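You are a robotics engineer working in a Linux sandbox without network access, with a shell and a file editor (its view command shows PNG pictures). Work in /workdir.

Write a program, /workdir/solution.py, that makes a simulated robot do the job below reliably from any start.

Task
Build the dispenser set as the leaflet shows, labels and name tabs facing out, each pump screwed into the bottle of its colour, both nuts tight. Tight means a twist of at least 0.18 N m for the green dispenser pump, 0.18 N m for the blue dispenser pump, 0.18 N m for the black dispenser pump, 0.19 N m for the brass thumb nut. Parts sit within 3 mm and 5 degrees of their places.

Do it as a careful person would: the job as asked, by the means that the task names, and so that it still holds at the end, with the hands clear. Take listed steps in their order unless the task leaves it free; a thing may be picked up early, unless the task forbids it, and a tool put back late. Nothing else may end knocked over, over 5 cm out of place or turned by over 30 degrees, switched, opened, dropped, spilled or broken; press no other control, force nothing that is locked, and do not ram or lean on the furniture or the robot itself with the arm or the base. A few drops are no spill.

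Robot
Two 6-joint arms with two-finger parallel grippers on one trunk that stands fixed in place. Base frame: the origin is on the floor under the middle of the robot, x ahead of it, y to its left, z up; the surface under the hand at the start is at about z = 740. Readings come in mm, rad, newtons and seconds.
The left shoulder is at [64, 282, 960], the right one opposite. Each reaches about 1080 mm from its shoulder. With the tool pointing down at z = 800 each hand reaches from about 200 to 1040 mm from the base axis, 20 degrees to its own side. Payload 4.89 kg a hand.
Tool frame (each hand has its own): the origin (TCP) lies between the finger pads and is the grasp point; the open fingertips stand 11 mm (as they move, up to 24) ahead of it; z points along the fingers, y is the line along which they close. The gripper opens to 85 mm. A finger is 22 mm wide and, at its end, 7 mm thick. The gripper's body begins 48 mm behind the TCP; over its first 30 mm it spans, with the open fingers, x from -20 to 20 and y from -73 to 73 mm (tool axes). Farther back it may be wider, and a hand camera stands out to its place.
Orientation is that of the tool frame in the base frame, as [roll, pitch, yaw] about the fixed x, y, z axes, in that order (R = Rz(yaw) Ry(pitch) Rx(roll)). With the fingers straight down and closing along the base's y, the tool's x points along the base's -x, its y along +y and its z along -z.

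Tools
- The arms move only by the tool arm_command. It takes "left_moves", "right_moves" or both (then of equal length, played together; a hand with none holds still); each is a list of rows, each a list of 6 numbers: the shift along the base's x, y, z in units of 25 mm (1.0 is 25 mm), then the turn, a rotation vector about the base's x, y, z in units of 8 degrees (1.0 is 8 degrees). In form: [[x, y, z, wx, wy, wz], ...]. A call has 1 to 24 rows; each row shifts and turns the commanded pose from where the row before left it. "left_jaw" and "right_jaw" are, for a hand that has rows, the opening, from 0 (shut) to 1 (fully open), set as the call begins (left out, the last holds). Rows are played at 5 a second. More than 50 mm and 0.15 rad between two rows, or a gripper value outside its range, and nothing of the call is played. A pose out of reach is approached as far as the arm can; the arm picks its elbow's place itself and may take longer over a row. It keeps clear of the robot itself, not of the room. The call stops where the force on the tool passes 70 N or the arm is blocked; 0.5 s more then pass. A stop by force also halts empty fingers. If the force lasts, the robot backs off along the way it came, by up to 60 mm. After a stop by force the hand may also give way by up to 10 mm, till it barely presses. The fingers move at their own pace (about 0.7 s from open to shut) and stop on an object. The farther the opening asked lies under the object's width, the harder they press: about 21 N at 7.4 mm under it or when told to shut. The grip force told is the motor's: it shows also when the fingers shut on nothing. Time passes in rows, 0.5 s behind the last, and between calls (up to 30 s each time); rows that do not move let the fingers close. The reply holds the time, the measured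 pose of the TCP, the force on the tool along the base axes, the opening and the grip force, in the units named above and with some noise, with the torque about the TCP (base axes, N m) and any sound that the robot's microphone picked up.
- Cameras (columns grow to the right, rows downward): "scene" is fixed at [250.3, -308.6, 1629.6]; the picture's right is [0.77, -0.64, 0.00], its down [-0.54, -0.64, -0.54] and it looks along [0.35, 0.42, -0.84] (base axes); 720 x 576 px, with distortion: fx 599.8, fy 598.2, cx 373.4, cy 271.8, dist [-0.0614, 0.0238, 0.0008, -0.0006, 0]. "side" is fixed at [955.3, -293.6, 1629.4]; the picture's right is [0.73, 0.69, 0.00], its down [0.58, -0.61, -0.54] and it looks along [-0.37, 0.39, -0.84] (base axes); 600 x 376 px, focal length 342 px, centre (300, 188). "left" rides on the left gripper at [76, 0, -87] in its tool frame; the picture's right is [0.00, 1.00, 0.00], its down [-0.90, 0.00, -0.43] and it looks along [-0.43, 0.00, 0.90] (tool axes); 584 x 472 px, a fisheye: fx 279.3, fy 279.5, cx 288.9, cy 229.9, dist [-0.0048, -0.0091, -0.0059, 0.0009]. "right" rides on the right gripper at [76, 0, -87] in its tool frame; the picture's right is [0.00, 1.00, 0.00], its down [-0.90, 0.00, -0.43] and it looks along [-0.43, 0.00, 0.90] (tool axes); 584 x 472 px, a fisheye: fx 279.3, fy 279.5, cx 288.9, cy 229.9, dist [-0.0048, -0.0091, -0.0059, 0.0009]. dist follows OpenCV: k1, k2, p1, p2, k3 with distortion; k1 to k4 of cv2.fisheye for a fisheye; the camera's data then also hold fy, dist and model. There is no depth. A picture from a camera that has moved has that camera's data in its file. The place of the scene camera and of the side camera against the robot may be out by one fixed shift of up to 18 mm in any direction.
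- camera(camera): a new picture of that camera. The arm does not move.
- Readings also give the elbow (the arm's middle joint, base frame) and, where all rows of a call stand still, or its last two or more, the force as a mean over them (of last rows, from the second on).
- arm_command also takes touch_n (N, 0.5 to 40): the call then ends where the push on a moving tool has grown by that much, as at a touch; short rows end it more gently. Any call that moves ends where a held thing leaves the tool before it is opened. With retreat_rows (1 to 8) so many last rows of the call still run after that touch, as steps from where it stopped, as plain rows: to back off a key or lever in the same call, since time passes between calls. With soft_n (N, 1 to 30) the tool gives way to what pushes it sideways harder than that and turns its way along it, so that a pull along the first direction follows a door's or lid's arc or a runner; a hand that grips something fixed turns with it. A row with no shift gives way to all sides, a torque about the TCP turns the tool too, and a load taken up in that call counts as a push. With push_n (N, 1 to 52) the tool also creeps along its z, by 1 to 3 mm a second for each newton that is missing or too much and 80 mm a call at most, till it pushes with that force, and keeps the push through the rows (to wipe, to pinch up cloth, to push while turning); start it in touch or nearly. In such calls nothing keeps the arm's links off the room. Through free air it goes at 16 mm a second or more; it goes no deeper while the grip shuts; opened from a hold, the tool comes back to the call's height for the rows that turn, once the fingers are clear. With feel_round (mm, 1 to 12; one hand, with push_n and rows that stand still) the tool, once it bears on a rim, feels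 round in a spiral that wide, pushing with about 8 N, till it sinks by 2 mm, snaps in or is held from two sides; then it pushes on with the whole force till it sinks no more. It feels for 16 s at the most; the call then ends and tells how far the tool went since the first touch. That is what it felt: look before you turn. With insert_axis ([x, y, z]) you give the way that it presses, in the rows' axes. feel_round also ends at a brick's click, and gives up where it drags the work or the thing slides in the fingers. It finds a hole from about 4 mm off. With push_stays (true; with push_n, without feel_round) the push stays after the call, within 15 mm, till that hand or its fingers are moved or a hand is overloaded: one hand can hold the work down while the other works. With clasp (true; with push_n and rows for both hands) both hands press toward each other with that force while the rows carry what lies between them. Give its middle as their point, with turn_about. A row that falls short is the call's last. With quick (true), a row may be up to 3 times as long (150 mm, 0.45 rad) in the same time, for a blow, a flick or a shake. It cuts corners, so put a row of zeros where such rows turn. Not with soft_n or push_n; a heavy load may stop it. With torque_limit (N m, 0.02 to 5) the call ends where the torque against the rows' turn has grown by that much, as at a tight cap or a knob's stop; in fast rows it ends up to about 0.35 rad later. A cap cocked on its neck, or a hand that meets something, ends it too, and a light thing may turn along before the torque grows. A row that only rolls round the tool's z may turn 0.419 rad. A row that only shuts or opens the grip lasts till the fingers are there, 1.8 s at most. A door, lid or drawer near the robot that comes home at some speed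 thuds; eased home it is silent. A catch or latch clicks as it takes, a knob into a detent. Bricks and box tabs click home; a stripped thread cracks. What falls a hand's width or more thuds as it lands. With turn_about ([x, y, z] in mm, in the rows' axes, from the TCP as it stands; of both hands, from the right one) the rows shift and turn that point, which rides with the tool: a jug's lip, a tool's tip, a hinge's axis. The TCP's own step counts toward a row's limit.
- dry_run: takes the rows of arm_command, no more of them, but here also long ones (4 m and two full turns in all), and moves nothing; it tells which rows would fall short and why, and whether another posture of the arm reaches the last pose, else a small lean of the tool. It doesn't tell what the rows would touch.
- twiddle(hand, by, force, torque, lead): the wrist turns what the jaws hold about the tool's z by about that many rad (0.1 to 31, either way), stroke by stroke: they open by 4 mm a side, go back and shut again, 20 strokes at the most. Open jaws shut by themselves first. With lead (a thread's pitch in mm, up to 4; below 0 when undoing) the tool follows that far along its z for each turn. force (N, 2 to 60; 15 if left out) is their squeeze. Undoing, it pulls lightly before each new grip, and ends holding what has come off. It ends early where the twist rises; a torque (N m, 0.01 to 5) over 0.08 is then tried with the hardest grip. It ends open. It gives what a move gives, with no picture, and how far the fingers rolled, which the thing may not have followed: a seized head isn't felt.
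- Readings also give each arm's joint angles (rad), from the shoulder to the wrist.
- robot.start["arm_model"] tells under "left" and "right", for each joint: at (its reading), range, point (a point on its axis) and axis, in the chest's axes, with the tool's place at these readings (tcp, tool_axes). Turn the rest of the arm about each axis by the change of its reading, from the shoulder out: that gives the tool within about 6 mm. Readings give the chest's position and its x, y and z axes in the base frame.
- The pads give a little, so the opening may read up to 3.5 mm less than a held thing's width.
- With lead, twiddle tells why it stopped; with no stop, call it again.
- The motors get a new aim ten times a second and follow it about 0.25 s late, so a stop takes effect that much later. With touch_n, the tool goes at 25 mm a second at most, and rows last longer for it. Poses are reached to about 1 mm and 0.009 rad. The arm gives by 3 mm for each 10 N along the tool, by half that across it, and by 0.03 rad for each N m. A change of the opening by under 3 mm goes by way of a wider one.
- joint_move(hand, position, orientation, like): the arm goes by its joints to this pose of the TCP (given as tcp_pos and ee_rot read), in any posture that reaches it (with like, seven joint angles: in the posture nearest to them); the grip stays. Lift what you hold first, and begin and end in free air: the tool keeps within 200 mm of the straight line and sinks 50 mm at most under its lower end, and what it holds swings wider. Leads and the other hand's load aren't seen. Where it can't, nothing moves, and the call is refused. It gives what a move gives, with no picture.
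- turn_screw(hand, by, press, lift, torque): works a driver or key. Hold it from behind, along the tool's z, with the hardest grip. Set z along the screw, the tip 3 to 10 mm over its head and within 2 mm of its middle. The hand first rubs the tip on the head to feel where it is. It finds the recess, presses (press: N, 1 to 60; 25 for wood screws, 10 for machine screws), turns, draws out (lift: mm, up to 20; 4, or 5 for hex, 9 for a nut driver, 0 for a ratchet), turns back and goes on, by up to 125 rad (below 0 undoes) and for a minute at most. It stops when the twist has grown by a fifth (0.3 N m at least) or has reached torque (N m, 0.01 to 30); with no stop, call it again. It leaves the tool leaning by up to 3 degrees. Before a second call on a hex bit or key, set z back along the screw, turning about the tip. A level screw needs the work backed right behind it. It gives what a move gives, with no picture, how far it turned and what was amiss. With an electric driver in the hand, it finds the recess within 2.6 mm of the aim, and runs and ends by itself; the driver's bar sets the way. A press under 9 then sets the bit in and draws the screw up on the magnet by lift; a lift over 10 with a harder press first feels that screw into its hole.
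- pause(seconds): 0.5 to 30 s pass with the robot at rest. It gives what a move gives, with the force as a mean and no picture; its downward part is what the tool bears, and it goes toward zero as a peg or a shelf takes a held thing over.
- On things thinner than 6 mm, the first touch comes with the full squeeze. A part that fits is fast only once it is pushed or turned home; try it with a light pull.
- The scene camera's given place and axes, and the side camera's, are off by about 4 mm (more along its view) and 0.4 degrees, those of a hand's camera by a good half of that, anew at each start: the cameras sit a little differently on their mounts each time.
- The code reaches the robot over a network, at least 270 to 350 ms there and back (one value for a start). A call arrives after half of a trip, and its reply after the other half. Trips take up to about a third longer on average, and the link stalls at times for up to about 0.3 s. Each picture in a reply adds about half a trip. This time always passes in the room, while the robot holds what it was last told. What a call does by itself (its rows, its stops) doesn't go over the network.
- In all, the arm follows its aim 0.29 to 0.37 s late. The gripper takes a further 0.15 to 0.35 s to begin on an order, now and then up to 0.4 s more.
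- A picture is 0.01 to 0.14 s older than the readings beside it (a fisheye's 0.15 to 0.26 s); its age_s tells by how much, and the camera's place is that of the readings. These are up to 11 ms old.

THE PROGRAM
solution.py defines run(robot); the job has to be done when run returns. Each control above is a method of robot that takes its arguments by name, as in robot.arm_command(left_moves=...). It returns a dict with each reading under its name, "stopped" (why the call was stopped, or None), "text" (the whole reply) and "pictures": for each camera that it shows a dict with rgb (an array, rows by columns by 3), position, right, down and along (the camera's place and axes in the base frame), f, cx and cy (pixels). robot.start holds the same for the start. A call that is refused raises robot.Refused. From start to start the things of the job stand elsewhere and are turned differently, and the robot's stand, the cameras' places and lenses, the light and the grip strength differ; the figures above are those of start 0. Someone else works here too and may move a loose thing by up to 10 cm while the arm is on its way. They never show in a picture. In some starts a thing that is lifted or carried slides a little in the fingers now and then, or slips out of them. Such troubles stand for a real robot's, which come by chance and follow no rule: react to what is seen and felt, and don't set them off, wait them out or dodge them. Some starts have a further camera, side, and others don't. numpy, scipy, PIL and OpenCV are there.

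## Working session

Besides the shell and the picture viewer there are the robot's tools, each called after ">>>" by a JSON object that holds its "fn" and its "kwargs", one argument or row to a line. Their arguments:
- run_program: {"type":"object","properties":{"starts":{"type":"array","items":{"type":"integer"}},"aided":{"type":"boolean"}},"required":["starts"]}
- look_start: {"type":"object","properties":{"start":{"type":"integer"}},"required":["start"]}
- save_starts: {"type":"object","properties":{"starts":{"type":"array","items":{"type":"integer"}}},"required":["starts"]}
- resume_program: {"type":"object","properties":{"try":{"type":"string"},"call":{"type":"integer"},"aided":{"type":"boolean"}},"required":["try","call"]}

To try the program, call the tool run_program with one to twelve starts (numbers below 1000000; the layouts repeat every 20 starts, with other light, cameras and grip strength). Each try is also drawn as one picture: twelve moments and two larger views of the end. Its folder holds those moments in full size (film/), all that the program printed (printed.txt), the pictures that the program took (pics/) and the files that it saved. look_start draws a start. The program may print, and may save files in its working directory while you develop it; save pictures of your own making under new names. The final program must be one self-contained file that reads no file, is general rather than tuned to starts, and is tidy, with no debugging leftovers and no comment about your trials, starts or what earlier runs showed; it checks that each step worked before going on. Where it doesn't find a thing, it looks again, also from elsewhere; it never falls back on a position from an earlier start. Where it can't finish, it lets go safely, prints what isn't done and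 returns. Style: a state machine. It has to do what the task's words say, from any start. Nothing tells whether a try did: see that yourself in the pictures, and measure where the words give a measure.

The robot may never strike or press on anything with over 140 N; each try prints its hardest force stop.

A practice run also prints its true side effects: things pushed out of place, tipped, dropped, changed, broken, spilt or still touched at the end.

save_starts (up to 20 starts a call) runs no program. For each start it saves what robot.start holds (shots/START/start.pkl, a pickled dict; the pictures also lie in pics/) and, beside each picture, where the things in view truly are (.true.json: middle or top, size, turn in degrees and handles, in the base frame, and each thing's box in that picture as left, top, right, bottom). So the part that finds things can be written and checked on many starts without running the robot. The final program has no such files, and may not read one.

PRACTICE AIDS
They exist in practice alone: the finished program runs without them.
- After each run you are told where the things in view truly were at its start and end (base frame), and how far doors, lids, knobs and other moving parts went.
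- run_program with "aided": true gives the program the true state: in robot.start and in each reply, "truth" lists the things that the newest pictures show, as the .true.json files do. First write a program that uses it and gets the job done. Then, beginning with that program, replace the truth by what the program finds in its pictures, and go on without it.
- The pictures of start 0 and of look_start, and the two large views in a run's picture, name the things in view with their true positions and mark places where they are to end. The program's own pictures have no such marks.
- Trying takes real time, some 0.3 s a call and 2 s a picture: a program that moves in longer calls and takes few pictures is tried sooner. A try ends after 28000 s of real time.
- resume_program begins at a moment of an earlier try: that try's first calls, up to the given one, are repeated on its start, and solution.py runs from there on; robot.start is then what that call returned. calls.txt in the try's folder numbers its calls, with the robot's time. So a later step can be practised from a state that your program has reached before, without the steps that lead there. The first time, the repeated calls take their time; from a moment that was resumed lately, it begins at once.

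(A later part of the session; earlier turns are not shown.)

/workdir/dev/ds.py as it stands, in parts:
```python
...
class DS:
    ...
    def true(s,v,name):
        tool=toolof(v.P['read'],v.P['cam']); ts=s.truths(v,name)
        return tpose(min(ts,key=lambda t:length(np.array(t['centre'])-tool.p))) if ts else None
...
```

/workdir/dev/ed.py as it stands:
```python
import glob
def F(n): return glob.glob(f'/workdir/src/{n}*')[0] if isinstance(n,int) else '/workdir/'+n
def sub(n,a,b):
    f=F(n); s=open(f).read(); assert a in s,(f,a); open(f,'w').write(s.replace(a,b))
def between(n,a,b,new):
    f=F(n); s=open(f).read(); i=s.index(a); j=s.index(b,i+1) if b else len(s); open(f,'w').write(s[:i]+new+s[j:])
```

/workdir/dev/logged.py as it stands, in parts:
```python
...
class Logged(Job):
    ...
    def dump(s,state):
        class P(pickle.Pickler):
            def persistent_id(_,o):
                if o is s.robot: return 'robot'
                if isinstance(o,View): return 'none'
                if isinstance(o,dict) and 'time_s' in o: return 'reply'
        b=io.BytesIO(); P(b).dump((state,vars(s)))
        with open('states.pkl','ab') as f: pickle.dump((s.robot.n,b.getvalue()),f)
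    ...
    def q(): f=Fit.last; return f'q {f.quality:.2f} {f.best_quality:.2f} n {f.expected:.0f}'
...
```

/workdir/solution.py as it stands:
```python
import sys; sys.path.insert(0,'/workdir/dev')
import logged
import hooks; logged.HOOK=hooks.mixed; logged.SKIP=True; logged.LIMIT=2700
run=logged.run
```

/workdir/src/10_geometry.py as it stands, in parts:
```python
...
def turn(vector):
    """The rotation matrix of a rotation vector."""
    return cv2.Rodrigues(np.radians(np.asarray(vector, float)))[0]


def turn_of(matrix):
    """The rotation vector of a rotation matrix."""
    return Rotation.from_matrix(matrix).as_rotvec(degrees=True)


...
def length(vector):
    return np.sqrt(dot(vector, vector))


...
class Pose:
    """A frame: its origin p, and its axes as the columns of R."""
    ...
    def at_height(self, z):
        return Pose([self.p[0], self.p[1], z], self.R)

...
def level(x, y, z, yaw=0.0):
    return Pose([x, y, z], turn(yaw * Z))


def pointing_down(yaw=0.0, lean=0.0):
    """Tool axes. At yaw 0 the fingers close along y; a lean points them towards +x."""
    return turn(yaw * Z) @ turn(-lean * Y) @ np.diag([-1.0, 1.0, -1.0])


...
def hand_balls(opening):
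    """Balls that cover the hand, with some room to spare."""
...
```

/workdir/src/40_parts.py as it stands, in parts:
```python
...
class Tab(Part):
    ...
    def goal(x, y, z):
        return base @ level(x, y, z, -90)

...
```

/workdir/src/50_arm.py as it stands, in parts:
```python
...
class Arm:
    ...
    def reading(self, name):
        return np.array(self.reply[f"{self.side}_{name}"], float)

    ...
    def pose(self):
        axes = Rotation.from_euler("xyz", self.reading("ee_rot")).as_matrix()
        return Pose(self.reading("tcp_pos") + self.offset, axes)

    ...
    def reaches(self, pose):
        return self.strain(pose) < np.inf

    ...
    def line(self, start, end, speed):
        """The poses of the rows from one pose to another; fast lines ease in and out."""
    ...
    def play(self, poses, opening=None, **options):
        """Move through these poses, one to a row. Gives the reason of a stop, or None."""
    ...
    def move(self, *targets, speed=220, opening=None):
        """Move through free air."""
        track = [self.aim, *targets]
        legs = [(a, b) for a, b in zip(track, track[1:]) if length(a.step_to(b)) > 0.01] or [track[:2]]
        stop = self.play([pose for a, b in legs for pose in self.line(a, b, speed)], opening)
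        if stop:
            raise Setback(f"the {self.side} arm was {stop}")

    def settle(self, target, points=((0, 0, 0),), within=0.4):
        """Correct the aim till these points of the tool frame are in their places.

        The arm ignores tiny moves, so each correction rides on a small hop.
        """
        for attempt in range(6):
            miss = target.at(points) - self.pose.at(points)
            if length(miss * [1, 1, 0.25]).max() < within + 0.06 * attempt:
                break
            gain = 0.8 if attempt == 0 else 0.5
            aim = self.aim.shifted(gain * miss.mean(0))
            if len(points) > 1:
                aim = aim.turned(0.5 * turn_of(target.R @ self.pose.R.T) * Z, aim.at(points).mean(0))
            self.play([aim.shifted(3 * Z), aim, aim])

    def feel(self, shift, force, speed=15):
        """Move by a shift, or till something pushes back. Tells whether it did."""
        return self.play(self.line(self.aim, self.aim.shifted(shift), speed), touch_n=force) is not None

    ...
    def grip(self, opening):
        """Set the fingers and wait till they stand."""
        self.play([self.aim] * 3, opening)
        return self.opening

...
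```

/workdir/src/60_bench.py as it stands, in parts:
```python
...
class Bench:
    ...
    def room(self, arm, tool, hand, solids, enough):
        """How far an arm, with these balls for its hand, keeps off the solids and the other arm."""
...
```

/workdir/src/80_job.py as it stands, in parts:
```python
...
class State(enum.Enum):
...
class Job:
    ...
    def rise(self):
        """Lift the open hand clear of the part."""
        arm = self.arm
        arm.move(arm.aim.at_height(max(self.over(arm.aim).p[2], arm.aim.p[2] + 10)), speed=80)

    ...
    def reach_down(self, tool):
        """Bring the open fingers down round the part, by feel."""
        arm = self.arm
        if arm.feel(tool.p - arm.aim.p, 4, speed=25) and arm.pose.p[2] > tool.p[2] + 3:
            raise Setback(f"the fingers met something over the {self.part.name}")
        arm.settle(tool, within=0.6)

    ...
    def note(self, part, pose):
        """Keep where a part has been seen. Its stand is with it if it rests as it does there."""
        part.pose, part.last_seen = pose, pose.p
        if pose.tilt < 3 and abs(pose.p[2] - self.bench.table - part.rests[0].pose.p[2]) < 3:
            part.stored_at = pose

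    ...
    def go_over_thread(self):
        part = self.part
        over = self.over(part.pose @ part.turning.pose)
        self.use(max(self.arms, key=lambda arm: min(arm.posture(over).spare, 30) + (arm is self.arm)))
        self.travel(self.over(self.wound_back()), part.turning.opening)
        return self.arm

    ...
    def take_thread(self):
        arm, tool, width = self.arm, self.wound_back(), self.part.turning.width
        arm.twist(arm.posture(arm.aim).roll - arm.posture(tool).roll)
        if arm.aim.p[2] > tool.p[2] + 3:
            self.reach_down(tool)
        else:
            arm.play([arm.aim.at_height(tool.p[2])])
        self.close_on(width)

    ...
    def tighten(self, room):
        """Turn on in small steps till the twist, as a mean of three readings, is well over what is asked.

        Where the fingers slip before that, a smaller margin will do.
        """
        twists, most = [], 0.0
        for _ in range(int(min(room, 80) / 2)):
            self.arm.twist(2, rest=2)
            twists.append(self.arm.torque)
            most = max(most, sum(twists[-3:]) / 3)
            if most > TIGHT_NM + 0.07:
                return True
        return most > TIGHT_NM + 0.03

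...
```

```bash
cd /workdir/dev; ./lg 014 300 | awk '/STATE/{f=($0~"STATE SCREW left nut")} f' | sed -E 's/arm //; s/the torque grew.*//' | cut -c1-150 | head -90; ./lg 014 300 | awk '/STATE/{f=($0~"STATE RETIGHT left nut")} f' | sed -E 's/arm //' | cut -c1-150 | head -40
```

```text
#257 STATE SCREW left nut 549.1 472 39
#258 l 24 {jaw: 0.44} [785,126.8,923.1] [-0.695] w 36.7 g 0.1 F [-0.2,-0.5,-0.1] T [-0.03,-0.02,-0.01] 
#259 l 1 [785,126.8,923.1] [-0.695] w 36.7 g 0.0 F [-0.08,0.12,-0.06] T [0.01,-0.01,-0.01] 
#260 l 7 {touch_n: 4} [784.4,127.1,890.4] [-0.695] w 36.7 g 0.0 F [-0.8,0.1,0.1] T [-0.01,0.02,0] 
#261 l 3 [785.1,127.5,890.3] [-0.695] w 36.7 g 0.1 F [-0.5,0.4,-0.3] T [-0.01,-0.01,0] 
#262 l 3 {jaw: 0.0} [785.3,127.7,890.3] [-0.697] w 24.5 g 35.9 F [0.54,0.8,0.32] T [0.03,-0.02,0.03] 
#263 l 1 [785.3,127.7,890.3] [-0.695] w 24.5 g 36.0 F [1.9,2,2.1] T [0.02,-0.01,-0.01] 
#264 l 16 {torque_limit: 0.15} [785.1,128.1,889.3] [-0.042] w 24.5 g 35.8 F [-0.51,1.26,4.69] T [-0.01,0.02,0.06] 
#265 l 3 {jaw: 0.44} [785.1,128.1,889.4] [-0.044] w 37.2 g 0.1 F [0.3,0.16,0.12] T [0.02,0.01,0.02] 
#266 l 15 [785.4,128.2,887.4] [-0.569] w 37.2 g 0.1 F [0,-0.3,-0.2] T [0,-0.01,0] 
#267 l 1 [785.3,128.1,888.4] [-0.569] w 37.2 g 0.2 F [-0.3,0.2,-0.1] T [0,0.02,0.02] 
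#268 l 3 {jaw: 0.0} [785.3,128,888.4] [-0.569] w 26.6 g 35.6 F [-0.2,-0.36,0.04] T [0,0.01,0] 
#269 l 17 {torque_limit: 0.15} [785.3,127.8,887.2] [-0.042] w 26.4 g 35.9 F [-2.6,2.15,0.28] T [0.01,0.03,0.05] 
#270 l 3 {jaw: 0.44} [786,127.3,886.9] [-0.038] w 37.2 g 0.1 F [-0.84,0.77,0.02] T [-0.05,0.02,-0.02] 
#271 l 15 [785.6,127.6,887.5] [-0.566] w 37.2 g 0.0 F [-0.2,0.1,-0.2] T [-0.01,0.03,-0.03] 
#272 l 1 [785.6,127.5,887.5] [-0.567] w 37.2 g 0.0 F [0,-0.03,-0.01] T [0.01,-0.03,0.01] 
#273 l 3 {jaw: 0.0} [785.6,127.5,887.6] [-0.557] w 26.8 g 35.3 F [-0.33,0,0] T [0.03,0.03,0] 
#274 l 17 {torque_limit: 0.15} [785.7,128,886.7] [-0.04] w 26.8 g 36.0 F [2.62,0.94,2.38] T [-0.03,-0.02,0.01] 
#275 l 3 {jaw: 0.44} [784.8,127.4,885.8] [-0.04] w 37.5 g 0.1 F [0.76,0.31,0.85] T [-0.07,0.01,0] 
#276 l 15 [784.9,127.6,885.4] [-0.565] w 37.5 g 0.1 F [0.1,-0.1,0.4] T [0,-0.01,-0.01] 
#277 l 1 [785,127.6,885.5] [-0.567] w 37.5 g 0.1 F [-0.08,-0.13,-0.01] T [0,-0.03,-0.02] 
#278 l 3 {jaw: 0.0} [785.2,127.9,885.6] [-0.567] w 24.8 g 35.6 F [0.52,0.81,-0.03] T [-0.01,-0.05,-0.01] 
#279 l 17 {torque_limit: 0.15} [785.3,127.9,884.6] [-0.044] w 24.8 g 36.1 F [-2.63,1.93,0.57] T [-0.05,0.02,0.03] 
#280 l 3 {jaw: 0.44} [785.9,127.1,884.7] [-0.035] w 36.8 g 0.1 F [-0.55,0.39,0.06] T [-0.04,0,-0.03] 
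#281 l 15 [785.5,127.4,884.8] [-0.567] w 36.8 g 0.1 F [0,0.7,-0.8] T [0.03,-0.02,0.03] 
#282 l 1 [785.5,127.5,884.5] [-0.569] w 36.8 g 0.2 F [0.09,0.07,0.07] T [0.03,-0.03,-0.03] 
#283 l 3 {jaw: 0.0} [785.5,127.5,884.6] [-0.569] w 26.5 g 35.7 F [0.01,0.03,0.03] T [0,0,0.01] 
#284 l 17 {torque_limit: 0.15} [784.5,127.8,883.3] [-0.044] w 24.9 g 35.6 F [-3.66,2.32,2.67] T [-0.01,-0.05,0] 
#285 l 3 {jaw: 0.44} [784.5,127.9,883.3] [-0.045] w 36.8 g 0.1 F [-0.35,0.11,0.15] T [-0.02,-0.01,0.03] 
#286 l 15 [786.1,127.2,882.5] [-0.567] w 36.8 g 0.0 F [-0.2,-0.5,0.4] T [0.03,0.03,0.03] 
#287 l 1 [786.1,127.2,882.5] [-0.569] w 36.8 g 0.1 F [0.08,-0.05,-0.21] T [0.01,0.01,-0.02] 
#288 l 3 {jaw: 0.0} [786.2,127.4,882.6] [-0.569] w 26.9 g 35.7 F [0.31,0.75,0.15] T [0.03,0.02,-0.02] 
#289 l 17 {torque_limit: 0.15} [784.9,127.9,881.8] [-0.043] w 24.9 g 35.8 F [-3.42,2.52,2.64] T [-0.06,-0.03,0.02] 
#290 l 3 {jaw: 0.44} [784.9,128,881.8] [-0.045] w 36.7 g 0.1 F [0.03,0.09,0.23] T [-0.02,-0.01,0] 
#291 l 15 [785.3,127.4,880.9] [-0.564] w 36.7 g 0.0 F [-0.1,0,0.1] T [-0.01,0,0.02] 
#292 l 1 [785.3,127.4,880.9] [-0.565] w 36.7 g 0.2 F [-0.04,-0.21,-0.05] T [0,0,0.01] 
#293 l 3 {jaw: 0.0} [785.6,127.7,881.7] [-0.557] w 26.7 g 35.8 F [0.92,0.7,1.97] T [0,-0.02,0.01] 
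#294 l 8 {torque_limit: 0.15} [784.5,127.5,881.9] [-2.618] w 26.5 g 35.8 F [-0.83,1.4,2.87] T [0,-0.05,0.04] 
#295 l 23 {torque_limit: 0.1} [785.7,127.7,881.8] [2.976] w 24.6 g 35.6 F [0.3,-0.2,0.8] T [-0.05,0,-0.03] STOP15 
#296 l 4 [785.7,127.7,881.8] [2.91] w 24.6 g 36.0 F [0.24,0.09,-0.08] T [0,0.02,0.03] 
#297 l 23 {torque_limit: 0.1} [785.7,127.7,881.8] [2.854] w 24.6 g 35.9 F [-0.1,-0.9,0] T [0,-0.07,-0.03] STOP3 
#298 l 4 [785.6,127.6,881.8] [2.791] w 24.6 g 35.6 F [-0.03,0.18,0.2] T [-0.01,-0.03,0.04] 
#299 l 23 {torque_limit: 0.1} [785.6,127.5,881.8] [2.62] w 24.6 g 35.9 F [0.2,0.3,-0.6] T [0.01,0,-0.05] STOP5 
#300 l 4 [785.6,127.5,881.8] [2.555] w 24.6 g 36.0 F [0.21,0.07,0.26] T [0,0.01,0.03] 
#301 l 23 {torque_limit: 0.1} [785.6,127.5,881.8] [2.54] w 24.6 g 35.9 F [0.6,-0.6,-1] T [0.07,-0.01,-0.04] STOP2 
#302 l 4 [785.6,127.5,881.8] [2.475] w 24.6 g 36.9 F [0.08,0.13,-0.05] T [0.03,0,0.07] 
#303 l 23 {torque_limit: 0.1} [785.3,127.3,881.8] [1.955] w 24.6 g 36.0 F [1.2,-0.7,0.7] T [-0.11,0.06,-0.02] STOP11 
#304 l 4 [785.3,127.2,881.8] [1.89] w 24.6 g 35.8 F [0.07,-0.28,0.05] T [-0.16,0.02,0.01] 
#305 l 23 {torque_limit: 0.1} [785.2,127.3,881.8] [1.854] w 24.6 g 35.8 F [0.1,-0.3,0.5] T [0.11,-0.04,-0.04] STOP3 
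#306 l 4 [785.2,127.2,881.8] [1.787] w 24.6 g 36.0 F [-0.37,0.04,-0.13] T [0,0,0.06] 
#307 l 23 {torque_limit: 0.1} [785.1,127.4,882.1] [1.6] w 24.6 g 36.4 F [-1.1,0.3,0.8] T [-0.03,0.04,-0.19] STOP5 
#308 l 4 [785.1,127.4,882.1] [1.539] w 24.6 g 35.3 F [-0.06,-0.06,0.85] T [0.01,-0.14,0.13] 
#309 l 3 [785,127.4,882.1] [1.51] w 24.6 g 35.7 F [-0.22,-0.21,0.57] T [-0.06,-0.07,0.27] 
#310 l 3 [785,127.4,882.1] [1.473] w 24.6 g 35.9 F [-0.18,0.01,0.97] T [0.07,0.08,0.28] 
#311 l 3 [785,127.4,882.1] [1.438] w 25.2 g 35.5 F [-0.07,-0.09,0.62] T [0,0.1,0.27] 
#312 l 3 {jaw: 0.44} [785,127.5,882.1] [1.429] w 36.7 g 0.0 F [0.02,-0.03,0] T [0,-0.01,0.02] 
#313 l 5 [784.9,127.4,916.5] [1.429] w 36.7 g 0.1 F [-0.5,-0.1,0.5] T [0.03,0.01,-0.06] 
#774 STATE RETIGHT left nut
#775 l 14 {jaw: 0.44} [785,127.5,917.8] [-1.19] w 37.2 g 0.1 F [0.2,0.4,-0.1] T [-0.01,0.01,0] 
#777 shot 119 left REVIEW green name tab
#777 BELIEF before q 0.99 0.99 n 150 left nut [785.3,127.7,857.4] yaw -68.2 tilt 0.0 | TRUE ([785,128,858] yaw -164.0 tilt 0,0)
#778 l 1 [784.8,127.5,917.8] [-1.192] w 37.2 g 0.1 F [-0.9,-0.3,0.1] T [-0.03,-0.02,-0.02] 
#779 l 7 {touch_n: 4} [784.8,127.4,884] [-1.192] w 37.2 g 0.0 F [-0.9,0.5,0.4] T [-0.04,0,0] 
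#780 l 3 [784.8,127.5,884.8] [-1.192] w 37.2 g 0.1 F [0.1,0.3,0] T [0.01,0.03,0] 
#781 l 3 {jaw: 0.0} [785,127.6,884.9] [-1.19] w 26.6 g 35.7 F [0.24,0.05,0.33] T [0.01,-0.07,0.01] 
#782 l 3 [784.9,127.6,884.9] [-1.216] w 26.6 g 36.0 F [0.38,-0.11,0.29] T [0.03,-0.09,0.19] 
#783 l 3 [784.9,127.6,884.9] [-1.249] w 26.6 g 36.1 F [-0.03,-0.03,0.44] T [-0.01,-0.05,0.16] 
#784 l 3 [784.9,127.6,884.8] [-1.284] w 26.6 g 35.9 F [-0.03,-0.69,0.41] T [-0.01,-0.16,0.21] 
#785 l 3 [784.9,127.6,884.8] [-1.323] w 26.6 g 35.5 F [-0.15,-0.09,0.35] T [0.01,0.01,0.27] 
#786 l 3 [784.9,127.7,884.8] [-1.354] w 26.6 g 35.7 F [-0.27,-0.14,0.12] T [-0.03,-0.08,0.23] 
#787 l 3 [784.9,127.7,884.8] [-1.393] w 26.6 g 35.6 F [0.09,0.34,0.23] T [0.01,0.1,0.17] 
#788 l 3 [784.9,127.7,884.8] [-1.426] w 26.6 g 36.2 F [-0.36,-0.19,0.31] T [-0.02,-0.16,0.16] 
#789 l 3 [784.9,127.8,884.8] [-1.462] w 26.6 g 35.8 F [-0.1,0.02,-0.19] T [-0.02,-0.08,0.17] 
#790 l 3 [784.9,127.8,884.8] [-1.496] w 26.6 g 35.6 F [-0.15,0.3,-0.05] T [0.04,0.02,0.08] 
#791 l 3 [784.9,127.8,884.8] [-1.532] w 26.6 g 36.0 F [-0.19,0.01,0.13] T [-0.01,-0.04,0.13] 
#792 l 3 [784.9,127.9,884.7] [-1.567] w 26.6 g 35.5 F [-0.03,0.08,0.24] T [0,-0.1,0.03] 
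#793 l 3 [784.9,127.9,884.7] [-1.602] w 26.3 g 35.6 F [-0.11,0.26,0.05] T [0.05,-0.06,0.01] 
#794 l 3 [784.9,127.9,884.7] [-1.64] w 26.3 g 35.8 F [0.13,0,-0.08] T [-0.01,-0.02,-0.01] 
#795 l 3 [784.9,127.9,884.7] [-1.677] w 26.3 g 35.7 F [-0.16,-0.15,0.08] T [0,-0.03,-0.03] 
#796 l 3 [784.9,127.9,884.7] [-1.715] w 26.3 g 35.6 F [-0.07,-0.07,0.23] T [0.02,-0.02,-0.06] 
#797 l 3 [784.9,127.5,884.7] [-1.747] w 25.8 g 36.1 F [-2.81,1.22,0.31] T [0,0.04,-0.16] 
#798 l 3 [784.8,127.4,884.7] [-1.786] w 25.0 g 35.7 F [-2.74,-1.17,0.28] T [-0.01,-0.06,0.03] 
#799 l 3 [784.9,127.7,884.7] [-1.808] w 25.1 g 35.7 F [-2.79,-1.02,0.25] T [0.01,-0.04,0.11] 
#800 l 3 [785,127.9,884.7] [-1.846] w 25.4 g 35.8 F [-3.17,-1.29,0.27] T [-0.08,-0.14,0.3] 
#801 l 3 [785,128,884.7] [-1.876] w 25.4 g 35.7 F [-0.85,-0.69,0.02] T [-0.01,-0.01,0.3] 
#802 l 3 [785,127.9,884.7] [-1.915] w 25.4 g 36.2 F [-2.31,1.45,0.33] T [0.08,0.09,0.3] 
#803 l 3 {jaw: 0.44} [785,127.9,884.7] [-1.916] w 37.2 g 0.0 F [-0.09,-0.12,-0.01] T [0,-0.02,0.01] 
#804 l 5 [785,127.7,916.7] [-1.923] w 37.2 g 0.1 F [0.1,0.9,-0.5] T [-0.01,0.01,-0.01] 
#806 shot 120 left REVIEW green name tab
#806 BELIEF after True q 0.99 0.99 n 150 left nut [785.3,127.7,857.4] yaw -68.2 tilt 0.0 | TRUE ([785,128,858] yaw -176.0 tilt 0,0)
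```

```bash
cd /workdir/runs; for d in 01[1-4]_*; do echo -n "${d#*start}:"; for h in l r; do grep -E "arm $h .*jaw': 0.0" $d/log.txt | sed -E 's/.* g ([0-9.]+) .*/\1/' | sort -n | awk '{a[NR]=$1} END{printf "%d ", a[int(NR*0.7)+1]}'; done; done; echo
```

```text
102:37 30 103:18 18 104:27 27 105:21 21 107:32 0 108:33 0 109:25 25 110:20 20 112:21 0 114:36 36 117:22 22 118:37 37 200:34 34 201:42 42 207:26 23 209:21 17 212:28 28 219:24 25 222:41 41 223:34 30 224:38 31 225:37 37 226:36 36 228:37 37 230:28 28 231:41 41 233:36 36 234:36 36 236:38 38 239:29 23 212:29 28 300:35 35 301:23 20 302:41 41 303:27 22 304:29 30 305:26 22 307:29 29 309:32 37 310:23 23 311:18 20 313:35 35 
```

```bash
cd /workdir/dev; cat > e1.py <<'E'
from ed import *
sub(50,'''within=0.4):
        """Correct the aim till these points of the tool frame are in their places.
''','''across=0.4, up=1.6):
        """Correct the aim till these points of the tool frame are that near to their places.
''')
sub(50,"if length(miss * [1, 1, 0.25]).max() < within + 0.06 * attempt:","if length(miss / [across, across, up]).max() < 1 + 0.15 * attempt:")
sub(80,"arm.settle(tool, within=0.6)","arm.settle(tool, across=0.6, up=1.2)")
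sub(80,'''        if arm.aim.p[2] > tool.p[2] + 3:
            self.reach_down(tool)
        else:
            arm.play([arm.aim.at_height(tool.p[2])])
''','''        if arm.pose.p[2] > tool.p[2] + 5:
            self.reach_down(tool)
        else:
            arm.settle(tool, across=1.3, up=1.0)
''')
sub(80,"if arm.feel(tool.p - arm.aim.p, 4, speed=25)","if arm.feel(tool.p - arm.aim.at_height(arm.pose.p[2]).p, 4, speed=25)")
sub(80,"TIGHT_NM + 0.07","TIGHT_NM + 0.09")
sub(80,"TIGHT_NM + 0.03","TIGHT_NM + 0.05")
E
python3 e1.py; cat >> hooks.py <<'E'
class Nuts(Logged):
    def yaw(s):
        s.robot.camera(camera=s.arm.side); t=s.true(s.part,s.part.goal.p); return t and t.get('yaw')
    def tighten(s,room):
        tw=s.arm.twist; L=[]
        def twist(*a,**k):
            o=tw(*a,**k); L.append(f'{s.arm.torque:.2f}/{s.yaw()}/w{s.arm.opening:.1f}'); return o
        s.arm.twist=twist; y=s.yaw()
        try: return super().tighten(room)
        finally: del s.arm.twist; s.robot.note('TIGHTEN',s.part.name,f'z{s.arm.pose.p[2]:.1f} g{s.arm.reading("grip_force"):.0f}',y,*L)
    def choose(s):
        if not s.bench.parts[5].finished: return super().choose()
        for p in s.bench.parts[4:6]:
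            s.part=p; s.robot.note('STATE RETIGHT',p.name); arm=s.go_over_thread()
            s.take_thread(); ok=s.tighten(20); arm.grip(p.turning.opening); s.rise()
        return State.END
E
./build dev "import hooks; logged.HOOK=hooks.Nuts; logged.SKIP=True; logged.LIMIT=1500"
```

```text
(no output)
```

>>> {"fn": "run_program", "kwargs": {
  "starts": [103,209,311,300,110,302],
  "aided": true
}}

```text
start 103: the program ran to its end; ended at 950 s after 496 calls; force stops 0; side effects: none; picture: runs/015_start103/film.png
truly, at the start (base frame, mm): body wash bottle middle [613.0, 441.0, 804.0], turned -28.0 degrees; green name tab middle [575.0, 301.0, 759.0], turned -86.0 degrees; conditioner bottle middle [832.0, 434.0, 804.0], turned -37.0 degrees; blue name tab middle [614.0, 304.0, 759.0], turned -86.0 degrees; lotion bottle middle [737.0, 445.0, 804.0], turned 17.0 degrees; black name tab middle [535.0, 299.0, 759.0], turned -86.0 degrees; locking bar middle [644.0, 87.0, 756.0], turned -90.0 degrees; drip trough middle [563.0, 78.0, 748.0], turned -90.0 degrees; green dispenser pump middle [793.0, -164.0, 811.0], turned -90.0 degrees; blue dispenser pump middle [653.0, -165.0, 811.0], turned -90.0 degrees; black dispenser pump middle [723.0, -165.0, 811.0], turned -90.0 degrees; brass thumb nut middle [525.0, -171.0, 747.0], turned -2.0 degrees; brass thumb nut middle [544.0, -72.0, 747.0], turned 74.0 degrees; blue dispenser pump head middle [653.0, -171.0, 896.0], slid to -0.0 (shut 0.0, open 11.0); black dispenser pump head middle [723.0, -170.0, 896.0], slid to -0.0 (shut 0.0, open 11.0); tab block middle [575.0, 301.0, 747.0], turned -86.0 degrees
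truly, at the end (base frame, mm): body wash bottle middle [785.0, 171.0, 810.0], turned -90.0 degrees; green name tab middle [575.0, 301.0, 759.0], turned -86.0 degrees; conditioner bottle middle [786.0, 100.0, 810.0], turned -90.0 degrees; blue name tab middle [614.0, 304.0, 759.0], turned -86.0 degrees; lotion bottle middle [785.0, 28.0, 810.0], turned -89.0 degrees; black name tab middle [535.0, 299.0, 759.0], turned -86.0 degrees; locking bar middle [785.0, 100.0, 856.0], turned -90.0 degrees; drip trough middle [563.0, 78.0, 748.0], turned -90.0 degrees; green dispenser pump middle [793.0, -164.0, 811.0], turned -90.0 degrees; blue dispenser pump middle [653.0, -165.0, 811.0], turned -90.0 degrees; black dispenser pump middle [723.0, -165.0, 811.0], turned -90.0 degrees; brass thumb nut middle [785.0, -28.0, 865.0], turned -20.0 degrees; brass thumb nut middle [785.0, 228.0, 865.0], turned 80.0 degrees; card reader middle [545.0, 610.0, 747.0], turned -94.0 degrees; grid frame middle [565.0, -555.0, 754.0], turned -90.0 degrees; frame rest middle [565.0, -555.0, 746.0], turned -90.0 degrees
truly, parts that move: blue dispenser pump head slides from 0 (shut) to 11 (open) mm: -0 at the start, -0 to -0 on the way, -0 at the end; black dispenser pump head slides from 0 (shut) to 11 (open) mm: -0 at the start, -0 to -0 on the way, -0 at the end; green dispenser pump head slides from 0 (shut) to 11 (open) mm: -0 at the start, -0 to -0 on the way, -0 at the end
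Not done: black pump, blue pump, green pump, drip trough, black name tab, blue name tab, green name tab.
calls 496 real 882 cpu 32

start 209: the program ran to its end; ended at 772 s after 369 calls; force stops 0; side effects: none; picture: runs/015_start209/film.png
truly, at the start (base frame, mm): body wash bottle middle [661.0, 370.0, 804.0], turned -1.0 degrees; green name tab middle [395.0, 252.0, 759.0], turned -95.0 degrees; conditioner bottle middle [534.0, 359.0, 804.0], turned -172.0 degrees; blue name tab middle [435.0, 248.0, 759.0], turned -95.0 degrees; lotion bottle middle [622.0, 275.0, 804.0], turned 107.0 degrees; black name tab middle [355.0, 256.0, 759.0], turned -95.0 degrees; locking bar middle [465.0, 44.0, 756.0], turned -88.0 degrees; drip trough middle [360.0, 40.0, 748.0], turned -88.0 degrees; green dispenser pump middle [619.0, -228.0, 811.0], turned -87.0 degrees; blue dispenser pump middle [479.0, -236.0, 811.0], turned -87.0 degrees; black dispenser pump middle [549.0, -232.0, 811.0], turned -87.0 degrees; brass thumb nut middle [566.0, -132.0, 747.0], turned 177.0 degrees; brass thumb nut middle [463.0, -147.0, 747.0], turned 78.0 degrees; green dispenser pump head middle [619.0, -234.0, 896.0], slid to -0.0 (shut 0.0, open 11.0); black dispenser pump head middle [549.0, -237.0, 896.0], slid to -0.0 (shut 0.0, open 11.0); blue dispenser pump head middle [480.0, -241.0, 896.0], slid to -0.0 (shut 0.0, open 11.0)
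truly, at the end (base frame, mm): body wash bottle middle [584.0, 337.0, 759.0], turned 7.0 degrees; green name tab middle [395.0, 252.0, 759.0], turned -95.0 degrees; conditioner bottle middle [635.0, 51.0, 810.0], turned -90.0 degrees; blue name tab middle [435.0, 248.0, 759.0], turned -95.0 degrees; lotion bottle middle [635.0, -21.0, 810.0], turned -89.0 degrees; black name tab middle [355.0, 256.0, 759.0], turned -95.0 degrees; locking bar middle [415.0, 44.0, 750.0], turned -104.0 degrees; drip trough middle [348.0, 42.0, 748.0], turned -95.0 degrees; green dispenser pump middle [619.0, -228.0, 811.0], turned -87.0 degrees; blue dispenser pump middle [479.0, -236.0, 811.0], turned -87.0 degrees; black dispenser pump middle [549.0, -232.0, 811.0], turned -87.0 degrees; brass thumb nut middle [566.0, -132.0, 747.0], turned 177.0 degrees; brass thumb nut middle [463.0, -147.0, 747.0], turned 78.0 degrees; grid frame middle [415.0, -605.0, 754.0], turned -90.0 degrees; card reader middle [395.0, 560.0, 747.0], turned -94.0 degrees; frame rest middle [415.0, -605.0, 746.0], turned -90.0 degrees
truly, parts that move: green dispenser pump head slides from 0 (shut) to 11 (open) mm: -0 at the start, -0 to -0 on the way, -0 at the end; black dispenser pump head slides from 0 (shut) to 11 (open) mm: -0 at the start, -0 to -0 on the way, -0 at the end; blue dispenser pump head slides from 0 (shut) to 11 (open) mm: -0 at the start, -0 to -0 on the way, -0 at the end
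#164 PLACE: the left arm was stopped in row 10 (left hand): the held thing left the tool
#195 PLACE: the left arm was stopped in row 15 (left hand): the held thing left the tool
SKIP green bottle ([584.0, 337.0, 759.0], 7.0, 90)
#218 FIND: skipped
#231 PLACE: the right arm was stopped in row 11 (right hand): the held thing left the tool
#262 PICK: the fingers did not close on the locking bar
#294 PICK: no hand can take the locking bar
#306 PICK: no hand can take the locking bar
#318 PICK: no hand can take the locking bar
#330 PICK: no hand can take the locking bar
#342 PICK: no hand can take the locking bar
#354 PICK: no hand can take the locking bar
#366 PICK: no hand can take the locking bar
Not done: locking bar, left nut, right nut, black pump, blue pump, drip trough, black name tab, blue name tab, green name tab.
calls 369 real 548 cpu 51

start 311: the program ran to its end; ended at 961 s after 472 calls; force stops 0; side effects: none; picture: runs/015_start311/film.png
truly, at the start (base frame, mm): body wash bottle middle [537.0, 282.0, 804.0], turned -114.0 degrees; green name tab middle [393.0, 186.0, 759.0], turned -81.0 degrees; conditioner bottle middle [740.0, 316.0, 804.0], turned -67.0 degrees; blue name tab middle [432.0, 192.0, 759.0], turned -81.0 degrees; lotion bottle middle [571.0, 201.0, 804.0], turned 176.0 degrees; black name tab middle [353.0, 180.0, 759.0], turned -81.0 degrees; locking bar middle [485.0, -41.0, 756.0], turned -90.0 degrees; drip trough middle [409.0, -9.0, 748.0], turned -94.0 degrees; green dispenser pump middle [661.0, -296.0, 811.0], turned -93.0 degrees; blue dispenser pump middle [521.0, -289.0, 811.0], turned -93.0 degrees; black dispenser pump middle [591.0, -293.0, 811.0], turned -93.0 degrees; brass thumb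 nut middle [423.0, -217.0, 747.0], turned 37.0 degrees; brass thumb nut middle [366.0, -186.0, 747.0], turned -159.0 degrees; green dispenser pump head middle [661.0, -301.0, 896.0], slid to -0.0 (shut 0.0, open 11.0); black dispenser pump head middle [591.0, -298.0, 896.0], slid to -0.0 (shut 0.0, open 11.0); blue dispenser pump head middle [521.0, -295.0, 896.0], slid to -0.0 (shut 0.0, open 11.0)
truly, at the end (base frame, mm): body wash bottle middle [635.0, 72.0, 810.0], turned -90.0 degrees; green name tab middle [393.0, 186.0, 759.0], turned -81.0 degrees; conditioner bottle middle [635.0, 0.0, 810.0], turned -90.0 degrees; blue name tab middle [432.0, 192.0, 759.0], turned -81.0 degrees; lotion bottle middle [634.0, -72.0, 810.0], turned -90.0 degrees; black name tab middle [353.0, 180.0, 759.0], turned -81.0 degrees; locking bar middle [634.0, 1.0, 856.0], turned -90.0 degrees; drip trough middle [409.0, -9.0, 748.0], turned -94.0 degrees; green dispenser pump middle [661.0, -296.0, 811.0], turned -93.0 degrees; blue dispenser pump middle [521.0, -289.0, 811.0], turned -93.0 degrees; black dispenser pump middle [591.0, -293.0, 811.0], turned -93.0 degrees; brass thumb nut middle [635.0, 128.0, 865.0], turned 27.0 degrees; brass thumb nut middle [635.0, -128.0, 865.0], turned -169.0 degrees; grid frame middle [415.0, -655.0, 754.0], turned -90.0 degrees; clutch motor middle [460.0, 585.0, 750.0], turned -84.0 degrees; frame rest middle [415.0, -655.0, 746.0], turned -90.0 degrees
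truly, parts that move: green dispenser pump head slides from 0 (shut) to 11 (open) mm: -0 at the start, -0 to -0 on the way, -0 at the end; black dispenser pump head slides from 0 (shut) to 11 (open) mm: -0 at the start, -0 to -0 on the way, -0 at the end; blue dispenser pump head slides from 0 (shut) to 11 (open) mm: -0 at the start, -0 to -0 on the way, -0 at the end
Not done: black pump, blue pump, green pump, drip trough, black name tab, blue name tab, green name tab.
calls 472 real 878 cpu 38

start 300: the program ran to its end; ended at 782 s after 367 calls; force stops 0; side effects: none; picture: runs/015_start300/film.png
truly, at the start (base frame, mm): body wash bottle middle [555.0, 344.0, 804.0], turned 147.0 degrees; green name tab middle [676.0, 257.0, 759.0], turned -114.0 degrees; conditioner bottle middle [835.0, 181.0, 804.0], turned 178.0 degrees; blue name tab middle [713.0, 241.0, 759.0], turned -114.0 degrees; lotion bottle middle [662.0, 379.0, 804.0], turned 29.0 degrees; black name tab middle [639.0, 273.0, 759.0], turned -114.0 degrees; locking bar middle [615.0, -60.0, 756.0], turned -95.0 degrees; drip trough middle [527.0, 10.0, 748.0], turned -88.0 degrees; green dispenser pump middle [794.0, -272.0, 811.0], turned -91.0 degrees; blue dispenser pump middle [654.0, -270.0, 811.0], turned -91.0 degrees; black dispenser pump middle [724.0, -271.0, 811.0], turned -91.0 degrees; brass thumb nut middle [759.0, -187.0, 747.0], turned 107.0 degrees; brass thumb nut middle [522.0, -139.0, 747.0], turned 124.0 degrees; blue dispenser pump head middle [654.0, -275.0, 896.0], slid to -0.0 (shut 0.0, open 11.0); black dispenser pump head middle [724.0, -276.0, 896.0], slid to -0.0 (shut 0.0, open 11.0); green dispenser pump head middle [794.0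, -277.0, 896.0], slid to -0.0 (shut 0.0, open 11.0)
truly, at the end (base frame, mm): body wash bottle middle [786.0, 71.0, 810.0], turned -90.0 degrees; green name tab middle [676.0, 257.0, 759.0], turned -114.0 degrees; conditioner bottle middle [785.0, -1.0, 810.0], turned -90.0 degrees; blue name tab middle [713.0, 241.0, 759.0], turned -114.0 degrees; lotion bottle middle [784.0, -72.0, 810.0], turned -88.0 degrees; black name tab middle [639.0, 273.0, 759.0], turned -114.0 degrees; locking bar middle [785.0, 0.0, 856.0], turned -90.0 degrees; drip trough middle [527.0, 10.0, 748.0], turned -88.0 degrees; green dispenser pump middle [794.0, -272.0, 811.0], turned -91.0 degrees; blue dispenser pump middle [654.0, -270.0, 811.0], turned -91.0 degrees; black dispenser pump middle [724.0, -271.0, 811.0], turned -91.0 degrees; brass thumb nut middle [547.0, 163.0, 747.0], turned -143.0 degrees; brass thumb nut middle [785.0, -128.0, 865.0], turned 95.0 degrees; green dispenser pump head middle [794.0, -277.0, 896.0], slid to -0.0 (shut 0.0, open 11.0); black dispenser pump head middle [724.0, -276.0, 896.0], slid to -0.0 (shut 0.0, open 11.0); blue dispenser pump head middle [654.0, -275.0, 896.0], slid to -0.0 (shut 0.0, open 11.0)
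truly, parts that move: blue dispenser pump head slides from 0 (shut) to 11 (open) mm: -0 at the start, -0 to -0 on the way, -0 at the end; black dispenser pump head slides from 0 (shut) to 11 (open) mm: -0 at the start, -0 to -0 on the way, -0 at the end; green dispenser pump head slides from 0 (shut) to 11 (open) mm: -0 at the start, -0 to -0 on the way, -0 at the end
#242 PICK: the left nut is not where it was
SKIP left nut ([547.0, 163.0, 747.0], -143.0, 0)
#273 FIND: skipped
Traceback (most recent call last):
  File "/workdir/dev/logged.py", line 96, in run
    try: j.run()
         ~~~~~^^
  File "/workdir/src/80_job.py", line 53, in run
    state = self.step(state)
  File "/workdir/dev/logged.py", line 23, in step
    try: return super().step(state)
                ~~~~~~~~~~~~^^^^^^^
  File "/workdir/src/80_job.py", line 61, in step
    return getattr(self, state.name.lower())()
           ~~~~~~~~~~~~~~~~~~~~~~~~~~~~~~~~~^^
  File "/workdir/dev/hooks.py", line 64, in choose
    s.part=p; s.robot.note('STATE RETIGHT',p.name); arm=s.go_over_thread()
                                                        ~~~~~~~~~~~~~~~~^^
  File "/workdir/src/80_job.py", line 411, in go_over_thread
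    over = self.over(part.pose @ part.turning.pose)
                     ~~~~~~~~~~^~~~~~~~~~~~~~~~~~~
TypeError: unsupported operand type(s) for @: 'NoneType' and 'Pose'
calls 367 real 651 cpu 39

start 110: the program ran to its end; ended at 1042 s after 562 calls; force stops 0; side effects: none; picture: runs/015_start110/film.png
truly, at the start (base frame, mm): body wash bottle middle [733.0, 432.0, 804.0], turned -29.0 degrees; green name tab middle [523.0, 296.0, 759.0], turned -88.0 degrees; conditioner bottle middle [834.0, 372.0, 804.0], turned 115.0 degrees; blue name tab middle [563.0, 298.0, 759.0], turned -88.0 degrees; lotion bottle middle [718.0, 244.0, 804.0], turned 75.0 degrees; black name tab middle [483.0, 295.0, 759.0], turned -88.0 degrees; locking bar middle [581.0, -54.0, 756.0], turned -90.0 degrees; drip trough middle [470.0, -3.0, 748.0], turned 87.0 degrees; green dispenser pump middle [813.0, -236.0, 811.0], turned -91.0 degrees; blue dispenser pump middle [673.0, -233.0, 811.0], turned -91.0 degrees; black dispenser pump middle [743.0, -235.0, 811.0], turned -91.0 degrees; brass thumb nut middle [500.0, -277.0, 747.0], turned -11.0 degrees; brass thumb nut middle [449.0, -233.0, 747.0], turned -159.0 degrees; blue dispenser pump head middle [673.0, -238.0, 896.0], slid to -0.0 (shut 0.0, open 11.0); black dispenser pump head middle [743.0, -240.0, 896.0], slid to -0.0 (shut 0.0, open 11.0); green dispenser pump head middle [813.0, -241.0, 896.0], slid to -0.0 (shut 0.0, open 11.0)
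truly, at the end (base frame, mm): body wash bottle middle [735.0, 123.0, 810.0], turned -89.0 degrees; green name tab middle [523.0, 296.0, 759.0], turned -88.0 degrees; conditioner bottle middle [734.0, 51.0, 810.0], turned -91.0 degrees; blue name tab middle [563.0, 298.0, 759.0], turned -88.0 degrees; lotion bottle middle [735.0, -21.0, 810.0], turned -88.0 degrees; black name tab middle [483.0, 295.0, 759.0], turned -88.0 degrees; locking bar middle [735.0, 51.0, 856.0], turned -90.0 degrees; drip trough middle [470.0, -3.0, 748.0], turned 87.0 degrees; green dispenser pump middle [813.0, -236.0, 811.0], turned -91.0 degrees; blue dispenser pump middle [673.0, -233.0, 811.0], turned -91.0 degrees; black dispenser pump middle [743.0, -235.0, 811.0], turned -91.0 degrees; brass thumb nut middle [735.0, -78.0, 865.0], turned -19.0 degrees; brass thumb nut middle [735.0, 178.0, 865.0], turned -150.0 degrees; grid frame middle [515.0, -605.0, 754.0], turned -90.0 degrees; card reader middle [495.0, 560.0, 747.0], turned -94.0 degrees; frame rest middle [515.0, -605.0, 746.0], turned -90.0 degrees
truly, parts that move: blue dispenser pump head slides from 0 (shut) to 11 (open) mm: -0 at the start, -0 to -0 on the way, -0 at the end; black dispenser pump head slides from 0 (shut) to 11 (open) mm: -0 at the start, -0 to -0 on the way, -0 at the end; green dispenser pump head slides from 0 (shut) to 11 (open) mm: -0 at the start, -0 to -0 on the way, -0 at the end
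Not done: black pump, blue pump, green pump, drip trough, black name tab, blue name tab, green name tab.
calls 562 real 1025 cpu 33

start 302: the program ran to its end; ended at 855 s after 428 calls; force stops 0; side effects: none; picture: runs/015_start302/film.png
truly, at the start (base frame, mm): body wash bottle middle [618.0, 308.0, 804.0], turned 120.0 degrees; green name tab middle [543.0, 217.0, 759.0], turned -90.0 degrees; conditioner bottle middle [744.0, 342.0, 804.0], turned -115.0 degrees; blue name tab middle [583.0, 217.0, 759.0], turned -90.0 degrees; lotion bottle middle [736.0, 217.0, 804.0], turned -38.0 degrees; black name tab middle [503.0, 217.0, 759.0], turned -90.0 degrees; locking bar middle [627.0, 0.0, 756.0], turned -88.0 degrees; drip trough middle [534.0, -31.0, 748.0], turned -89.0 degrees; green dispenser pump middle [862.0, -287.0, 811.0], turned -88.0 degrees; blue dispenser pump middle [722.0, -292.0, 811.0], turned -88.0 degrees; black dispenser pump middle [792.0, -290.0, 811.0], turned -88.0 degrees; brass thumb nut middle [616.0, -233.0, 747.0], turned 153.0 degrees; brass thumb nut middle [614.0, -407.0, 747.0], turned 84.0 degrees; blue dispenser pump head middle [722.0, -298.0, 896.0], slid to -0.0 (shut 0.0, open 11.0); black dispenser pump head middle [792.0, -295.0, 896.0], slid to -0.0 (shut 0.0, open 11.0); tab block middle [543.0, 217.0, 747.0], turned -90.0 degrees
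truly, at the end (base frame, mm): body wash bottle middle [785.0, 72.0, 810.0], turned -90.0 degrees; green name tab middle [543.0, 217.0, 759.0], turned -90.0 degrees; conditioner bottle middle [785.0, 1.0, 810.0], turned -90.0 degrees; blue name tab middle [583.0, 217.0, 759.0], turned -90.0 degrees; lotion bottle middle [785.0, -71.0, 810.0], turned -89.0 degrees; black name tab middle [503.0, 217.0, 759.0], turned -90.0 degrees; locking bar middle [785.0, -1.0, 856.0], turned -90.0 degrees; drip trough middle [534.0, -31.0, 748.0], turned -89.0 degrees; green dispenser pump middle [862.0, -287.0, 811.0], turned -88.0 degrees; blue dispenser pump middle [722.0, -292.0, 811.0], turned -88.0 degrees; black dispenser pump middle [792.0, -290.0, 811.0], turned -88.0 degrees; brass thumb nut middle [785.0, 128.0, 865.0], turned 165.0 degrees; brass thumb nut middle [785.0, -128.0, 865.0], turned 79.0 degrees; grid frame middle [565.0, -655.0, 754.0], turned -90.0 degrees; card reader middle [545.0, 510.0, 747.0], turned -94.0 degrees; frame rest middle [565.0, -655.0, 746.0], turned -90.0 degrees
truly, parts that move: blue dispenser pump head slides from 0 (shut) to 11 (open) mm: -0 at the start, -0 to -0 on the way, -0 at the end; black dispenser pump head slides from 0 (shut) to 11 (open) mm: -0 at the start, -0 to -0 on the way, -0 at the end; green dispenser pump head slides from 0 (shut) to 11 (open) mm: -0 at the start, -0 to -0 on the way, -0 at the end
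Not done: black pump, blue pump, green pump, drip trough, black name tab, blue name tab, green name tab.
calls 428 real 788 cpu 30
```

```bash
cd /workdir/runs; for s in 103 311 300 110 302; do echo == $s; grep -E "TIGHTEN|RETIGHT" 015_start$s/log.txt | sed -E 's/\.0\//\//g; s/ 0\./ ./g; s/TIGHTEN //; s/\/w2/\//g' | awk 'NF>6 || /RETIGHT/' | cut -c1-800; done
```

```text
== 103
#328 left nut z885.0 g23 89.0 .10/88/6.8 .21/88/6.8 .13/88/6.8 .12/88/6.8 .10/87/6.8 .07/87/6.8 .10/87/6.8 .03/87/6.8 .04/87/6.8 .02/87/6.5 -0.03/87/6.5 -0.07/87/5.7 -0.03/87/5.5 -0.08/87/5.5 .12/87/5.2 .18/87/4.7 .21/86/4.7 .24/84/5.3 .34/83/5.3 .27/81/5.3
#423 right nut z884.5 g23 -4.0 .15/-6/5.0 .11/-8/5.0 .17/-9/5.0 .23/-11/5.0 .23/-13/5.0 .28/-15/5.0 .30/-17/5.0 .38/-18/5.0
#435 STATE RETIGHT left nut
#463 left nut z884.8 g22 81.0 .21/81/6.8 .22/81/6.8 .11/81/6.8 .16/80/6.8 .14/80/6.8 .11/80/6.8 .06/80/6.8 .03/80/6.8 .04/80/6.6 .01/80/6.6
#465 STATE RETIGHT right nut
#491 right nut z885.4 g22 -18.0 .06/-18/6.5 -0.05/-18/6.5 .03/-18/5.8 -0.06/-18/5.8 -0.08/-18/5.5 -0.09/-18/5.0 .14/-18/4.6 .32/-19/5.0 .39/-19/5.0
== 311
#307 left nut z883.9 g22 38.0 .20/37/4.6 .21/35/5.1 .10/33/5.1 .21/32/5.1 .25/30/5.1 .30/29/5.1 .31/27/5.1
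#399 right nut z883.7 g21 -161.0 .26/-162/5.4 .21/-164/5.4 .26/-165/5.4 .36/-166/5.5 .29/-167/5.5
#411 STATE RETIGHT left nut
#439 left nut z883.9 g21 27.0 .14/27/7.1 .11/27/7.1 .14/27/7.1 .08/27/7.1 .09/27/7.1 .01/27/7.1 .02/27/7.1 -0.01/27/6.4 -0.04/27/6.4 -0.07/27/6.1
#441 STATE RETIGHT right nut
#467 right nut z884.4 g22 -167.0 .21/-167/5.6 .23/-168/6.1 .21/-168/6.1 .24/-168/6.3 .23/-168/6.3 .21/-169/7.0 .18/-169/7.0 .15/-169/7.0 .13/-169/7.0 .12/-169/7.0
== 300
#355 right nut z884.9 g36 107.0 .13/106/5.0 .22/104/5.1 .25/102/5.1 .22/101/5.1 .25/99/5.1 .32/97/5.1 .39/95/5.1
#367 STATE RETIGHT left nut
== 110
#361 left nut z884.0 g21 -137.0 .16/-139/4.6 .15/-140/4.6 .18/-142/4.9 .25/-144/4.9 .29/-145/4.9 .29/-146/4.9 .26/-147/5.3 .21/-147/5.3 .18/-148/6.3 .19/-148/6.3 .29/-148/6.4 .20/-149/6.4 .15/-149/6.6 .14/-149/6.6 .15/-149/6.6 .13/-149/6.6 .16/-149/6.6 .14/-149/6.6 .14/-149/6.6 .05/-149/6.6 .09/-149/6.6 .02/-149/6.5 .02/-149/6.5 .00/-149/6.1 -0.02/-149/6.1 -0.07/-149/5.6 -0.10/-149/5.5 .13/-149/5.5 .23/-149/4.7 .29/-150/4.9 .26/-150/5.7
#488 right nut z884.2 g20 -5.0 .06/-6/6.6 .12/-6/6.6 .10/-6/6.6 .08/-6/6.6 .11/-6/6.6 .06/-6/6.6 .07/-6/6.6 .02/-6/6.6 .02/-6/6.6 -0.01/-6/5.9 -0.01/-6/5.8 -0.05/-6/5.8 .05/-6/5.1 .14/-7/4.7 .18/-8/4.7 .23/-9/5.0 .22/-11/5.0 .23/-13/5.0 .30/-14/5.0 .30/-16/5.0 .27/-17/5.0
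#500 STATE RETIGHT left nut
#526 left nut z884.5 g21 -150.0 .11/-150/6.8 .11/-150/6.8 .11/-150/6.8 .12/-150/6.8 .08/-150/6.8 .05/-150/6.8 .08/-150/6.5 .03/-150/6.5 .01/-150/6.0 .02/-150/6.0
#528 STATE RETIGHT right nut
#557 right nut z885.6 g20 -17.0 .05/-17/6.4 -0.02/-17/6.1 -0.01/-17/6.1 -0.12/-17/5.5 -0.10/-17/5.7 .07/-17/4.9 .21/-17/5.0 .24/-18/5.0 .24/-18/5.7 .26/-18/5.7
== 302
#278 left nut z884.6 g41 180.0 .15/178/4.7 .16/176/4.7 .20/174/4.7 .25/173/4.7 .34/171/5.3 .31/169/5.3
#368 right nut z884.6 g42 95.0 .15/93/6.7 .11/91/6.7 .16/89/6.7 .16/87/6.7 .20/85/6.7 .27/83/6.7 .38/81/6.7
#380 STATE RETIGHT left nut
#393 left nut z884.6 g42 169.0 .32/168/5.3 .30/166/5.3 .43/165/5.3
#395 STATE RETIGHT right nut
#424 right nut z884.9 g41 81.0 .24/81/6.7 .22/80/6.7 .24/80/6.7 .25/80/6.7 .21/79/6.7 .12/79/6.7 .14/79/6.7 .04/79/6.7 .02/79/6.4 .03/79/6.4
```

```bash
cd /workdir/dev; cat > dry.py <<'E'
from core import *
def run(robot):
    arms=(Arm(robot,'left'),Arm(robot,'right')); rng=np.random.default_rng(1); out=[]
    for a in arms: a.move(a.parking)
    b=Bench(level(735,0,740),arms)
    while len(out)<900:
        a=arms[len(out)%2]
        p=Pose([rng.uniform(280,620) if rng.random()<.6 else rng.uniform(280,950),rng.uniform(-480,480),rng.uniform(765,1100)],pointing_down(rng.uniform(-180,180),rng.uniform(0,62))@turn(rng.uniform(-180,180)*Z))
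        if not a.reaches(p): continue
        over=p.at_height(1080); tr=a.line(a.aim,over,150)+a.line(over,p,150)
        rooms=[b.room(a,q,hand_balls(85),[],1000) for q in tr]
        if min(rooms)<0: continue
        idx=np.unique(np.linspace(0,len(tr)-1,24).astype(int)); t=[a.aim]+[tr[i] for i in idx]
        rows=[np.r_[(v.p-u.p)/25,turn_of(v.R@u.R.T)/8].round(6).tolist() for u,v in zip(t,t[1:])]
        try: o=robot.dry_run(**{a.side+'_moves':rows}); txt=o['text']
        except robot.Refused as e: txt='REF '+str(e)
        out.append((a.side,[(q.p,q.R) for q in t[1:]],[rooms[i] for i in idx],txt))
    print(list(o.keys()))
    pickle.dump(out,open('dry.pkl','wb'))
E
printf "import sys; sys.path.insert(0,'/workdir/dev')\nfrom dry import run\n" > ../solution.py; ./rng 015 300 200 275 130 | grep -E "STATE|TRUE|SETB"
```

```text
#200 set q 0.91 0.91 n 190 green bottle [785.5,71.5,745.9] -89.6 t0.3 | TRUE ([786,71,746] -90.0 t0,0)
#200 STATE PICK locking bar 433.6 378 33
#205 over q 0.88 0.88 n 139 locking bar [615,-59.9,754.2] 85.1 t0.0 | TRUE ([615,-60,754] -95.0 t0,0)
#209 STATE PLACE locking bar 456.6 390 33
#212 held q 0.75 0.66 n 102 locking bar [785.3,-0.7,904.7] 89.9 t0.1 | TRUE ([785,0,904] -90.0 t0,0)
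#219 STATE CHECK locking bar 475.4 402 34
#229 set q 0.73 0.74 n 486 locking bar [785.4,-0.5,854.3] 89.8 t1.0 | TRUE ([785,0,854] -90.0 t0,0)
#238 set q 0.83 0.89 n 192 black bottle [785.4,-72.8,746] -85.7 t0.5 | TRUE ([784,-72,746] -88.0 t0,0)
#238 set q 0.84 0.87 n 190 blue bottle [785.2,-0.5,746.2] -88.9 t0.5 | TRUE ([785,0,746] -90.0 t0,0)
#238 set q 0.72 0.76 n 190 green bottle [785.5,71.5,746.2] -91.0 t0.3 | TRUE ([786,71,746] -90.0 t0,0)
#238 STATE PICK left nut 505.9 420 35
#242 over-miss q 0.00 0.00 n 42 left nut [584.9,118.7,740.2] -20.1 t0.0 | TRUE ([547,163,740] -143.0 t0,0)
#242 SETBACK the left nut is not where it was
#242 STATE RECOVER left nut 520.5 427 36
#244 STATE FIND left nut 526.0 430 36
#253 measure q 0.00 0.00 n 126 left nut None | TRUE ([547,163,740] -143.0 t0,0)
#273 SETBACK skipped
#273 STATE RECOVER left nut 583.6 460 37
#275 STATE PICK right nut 588.0 461 37
```

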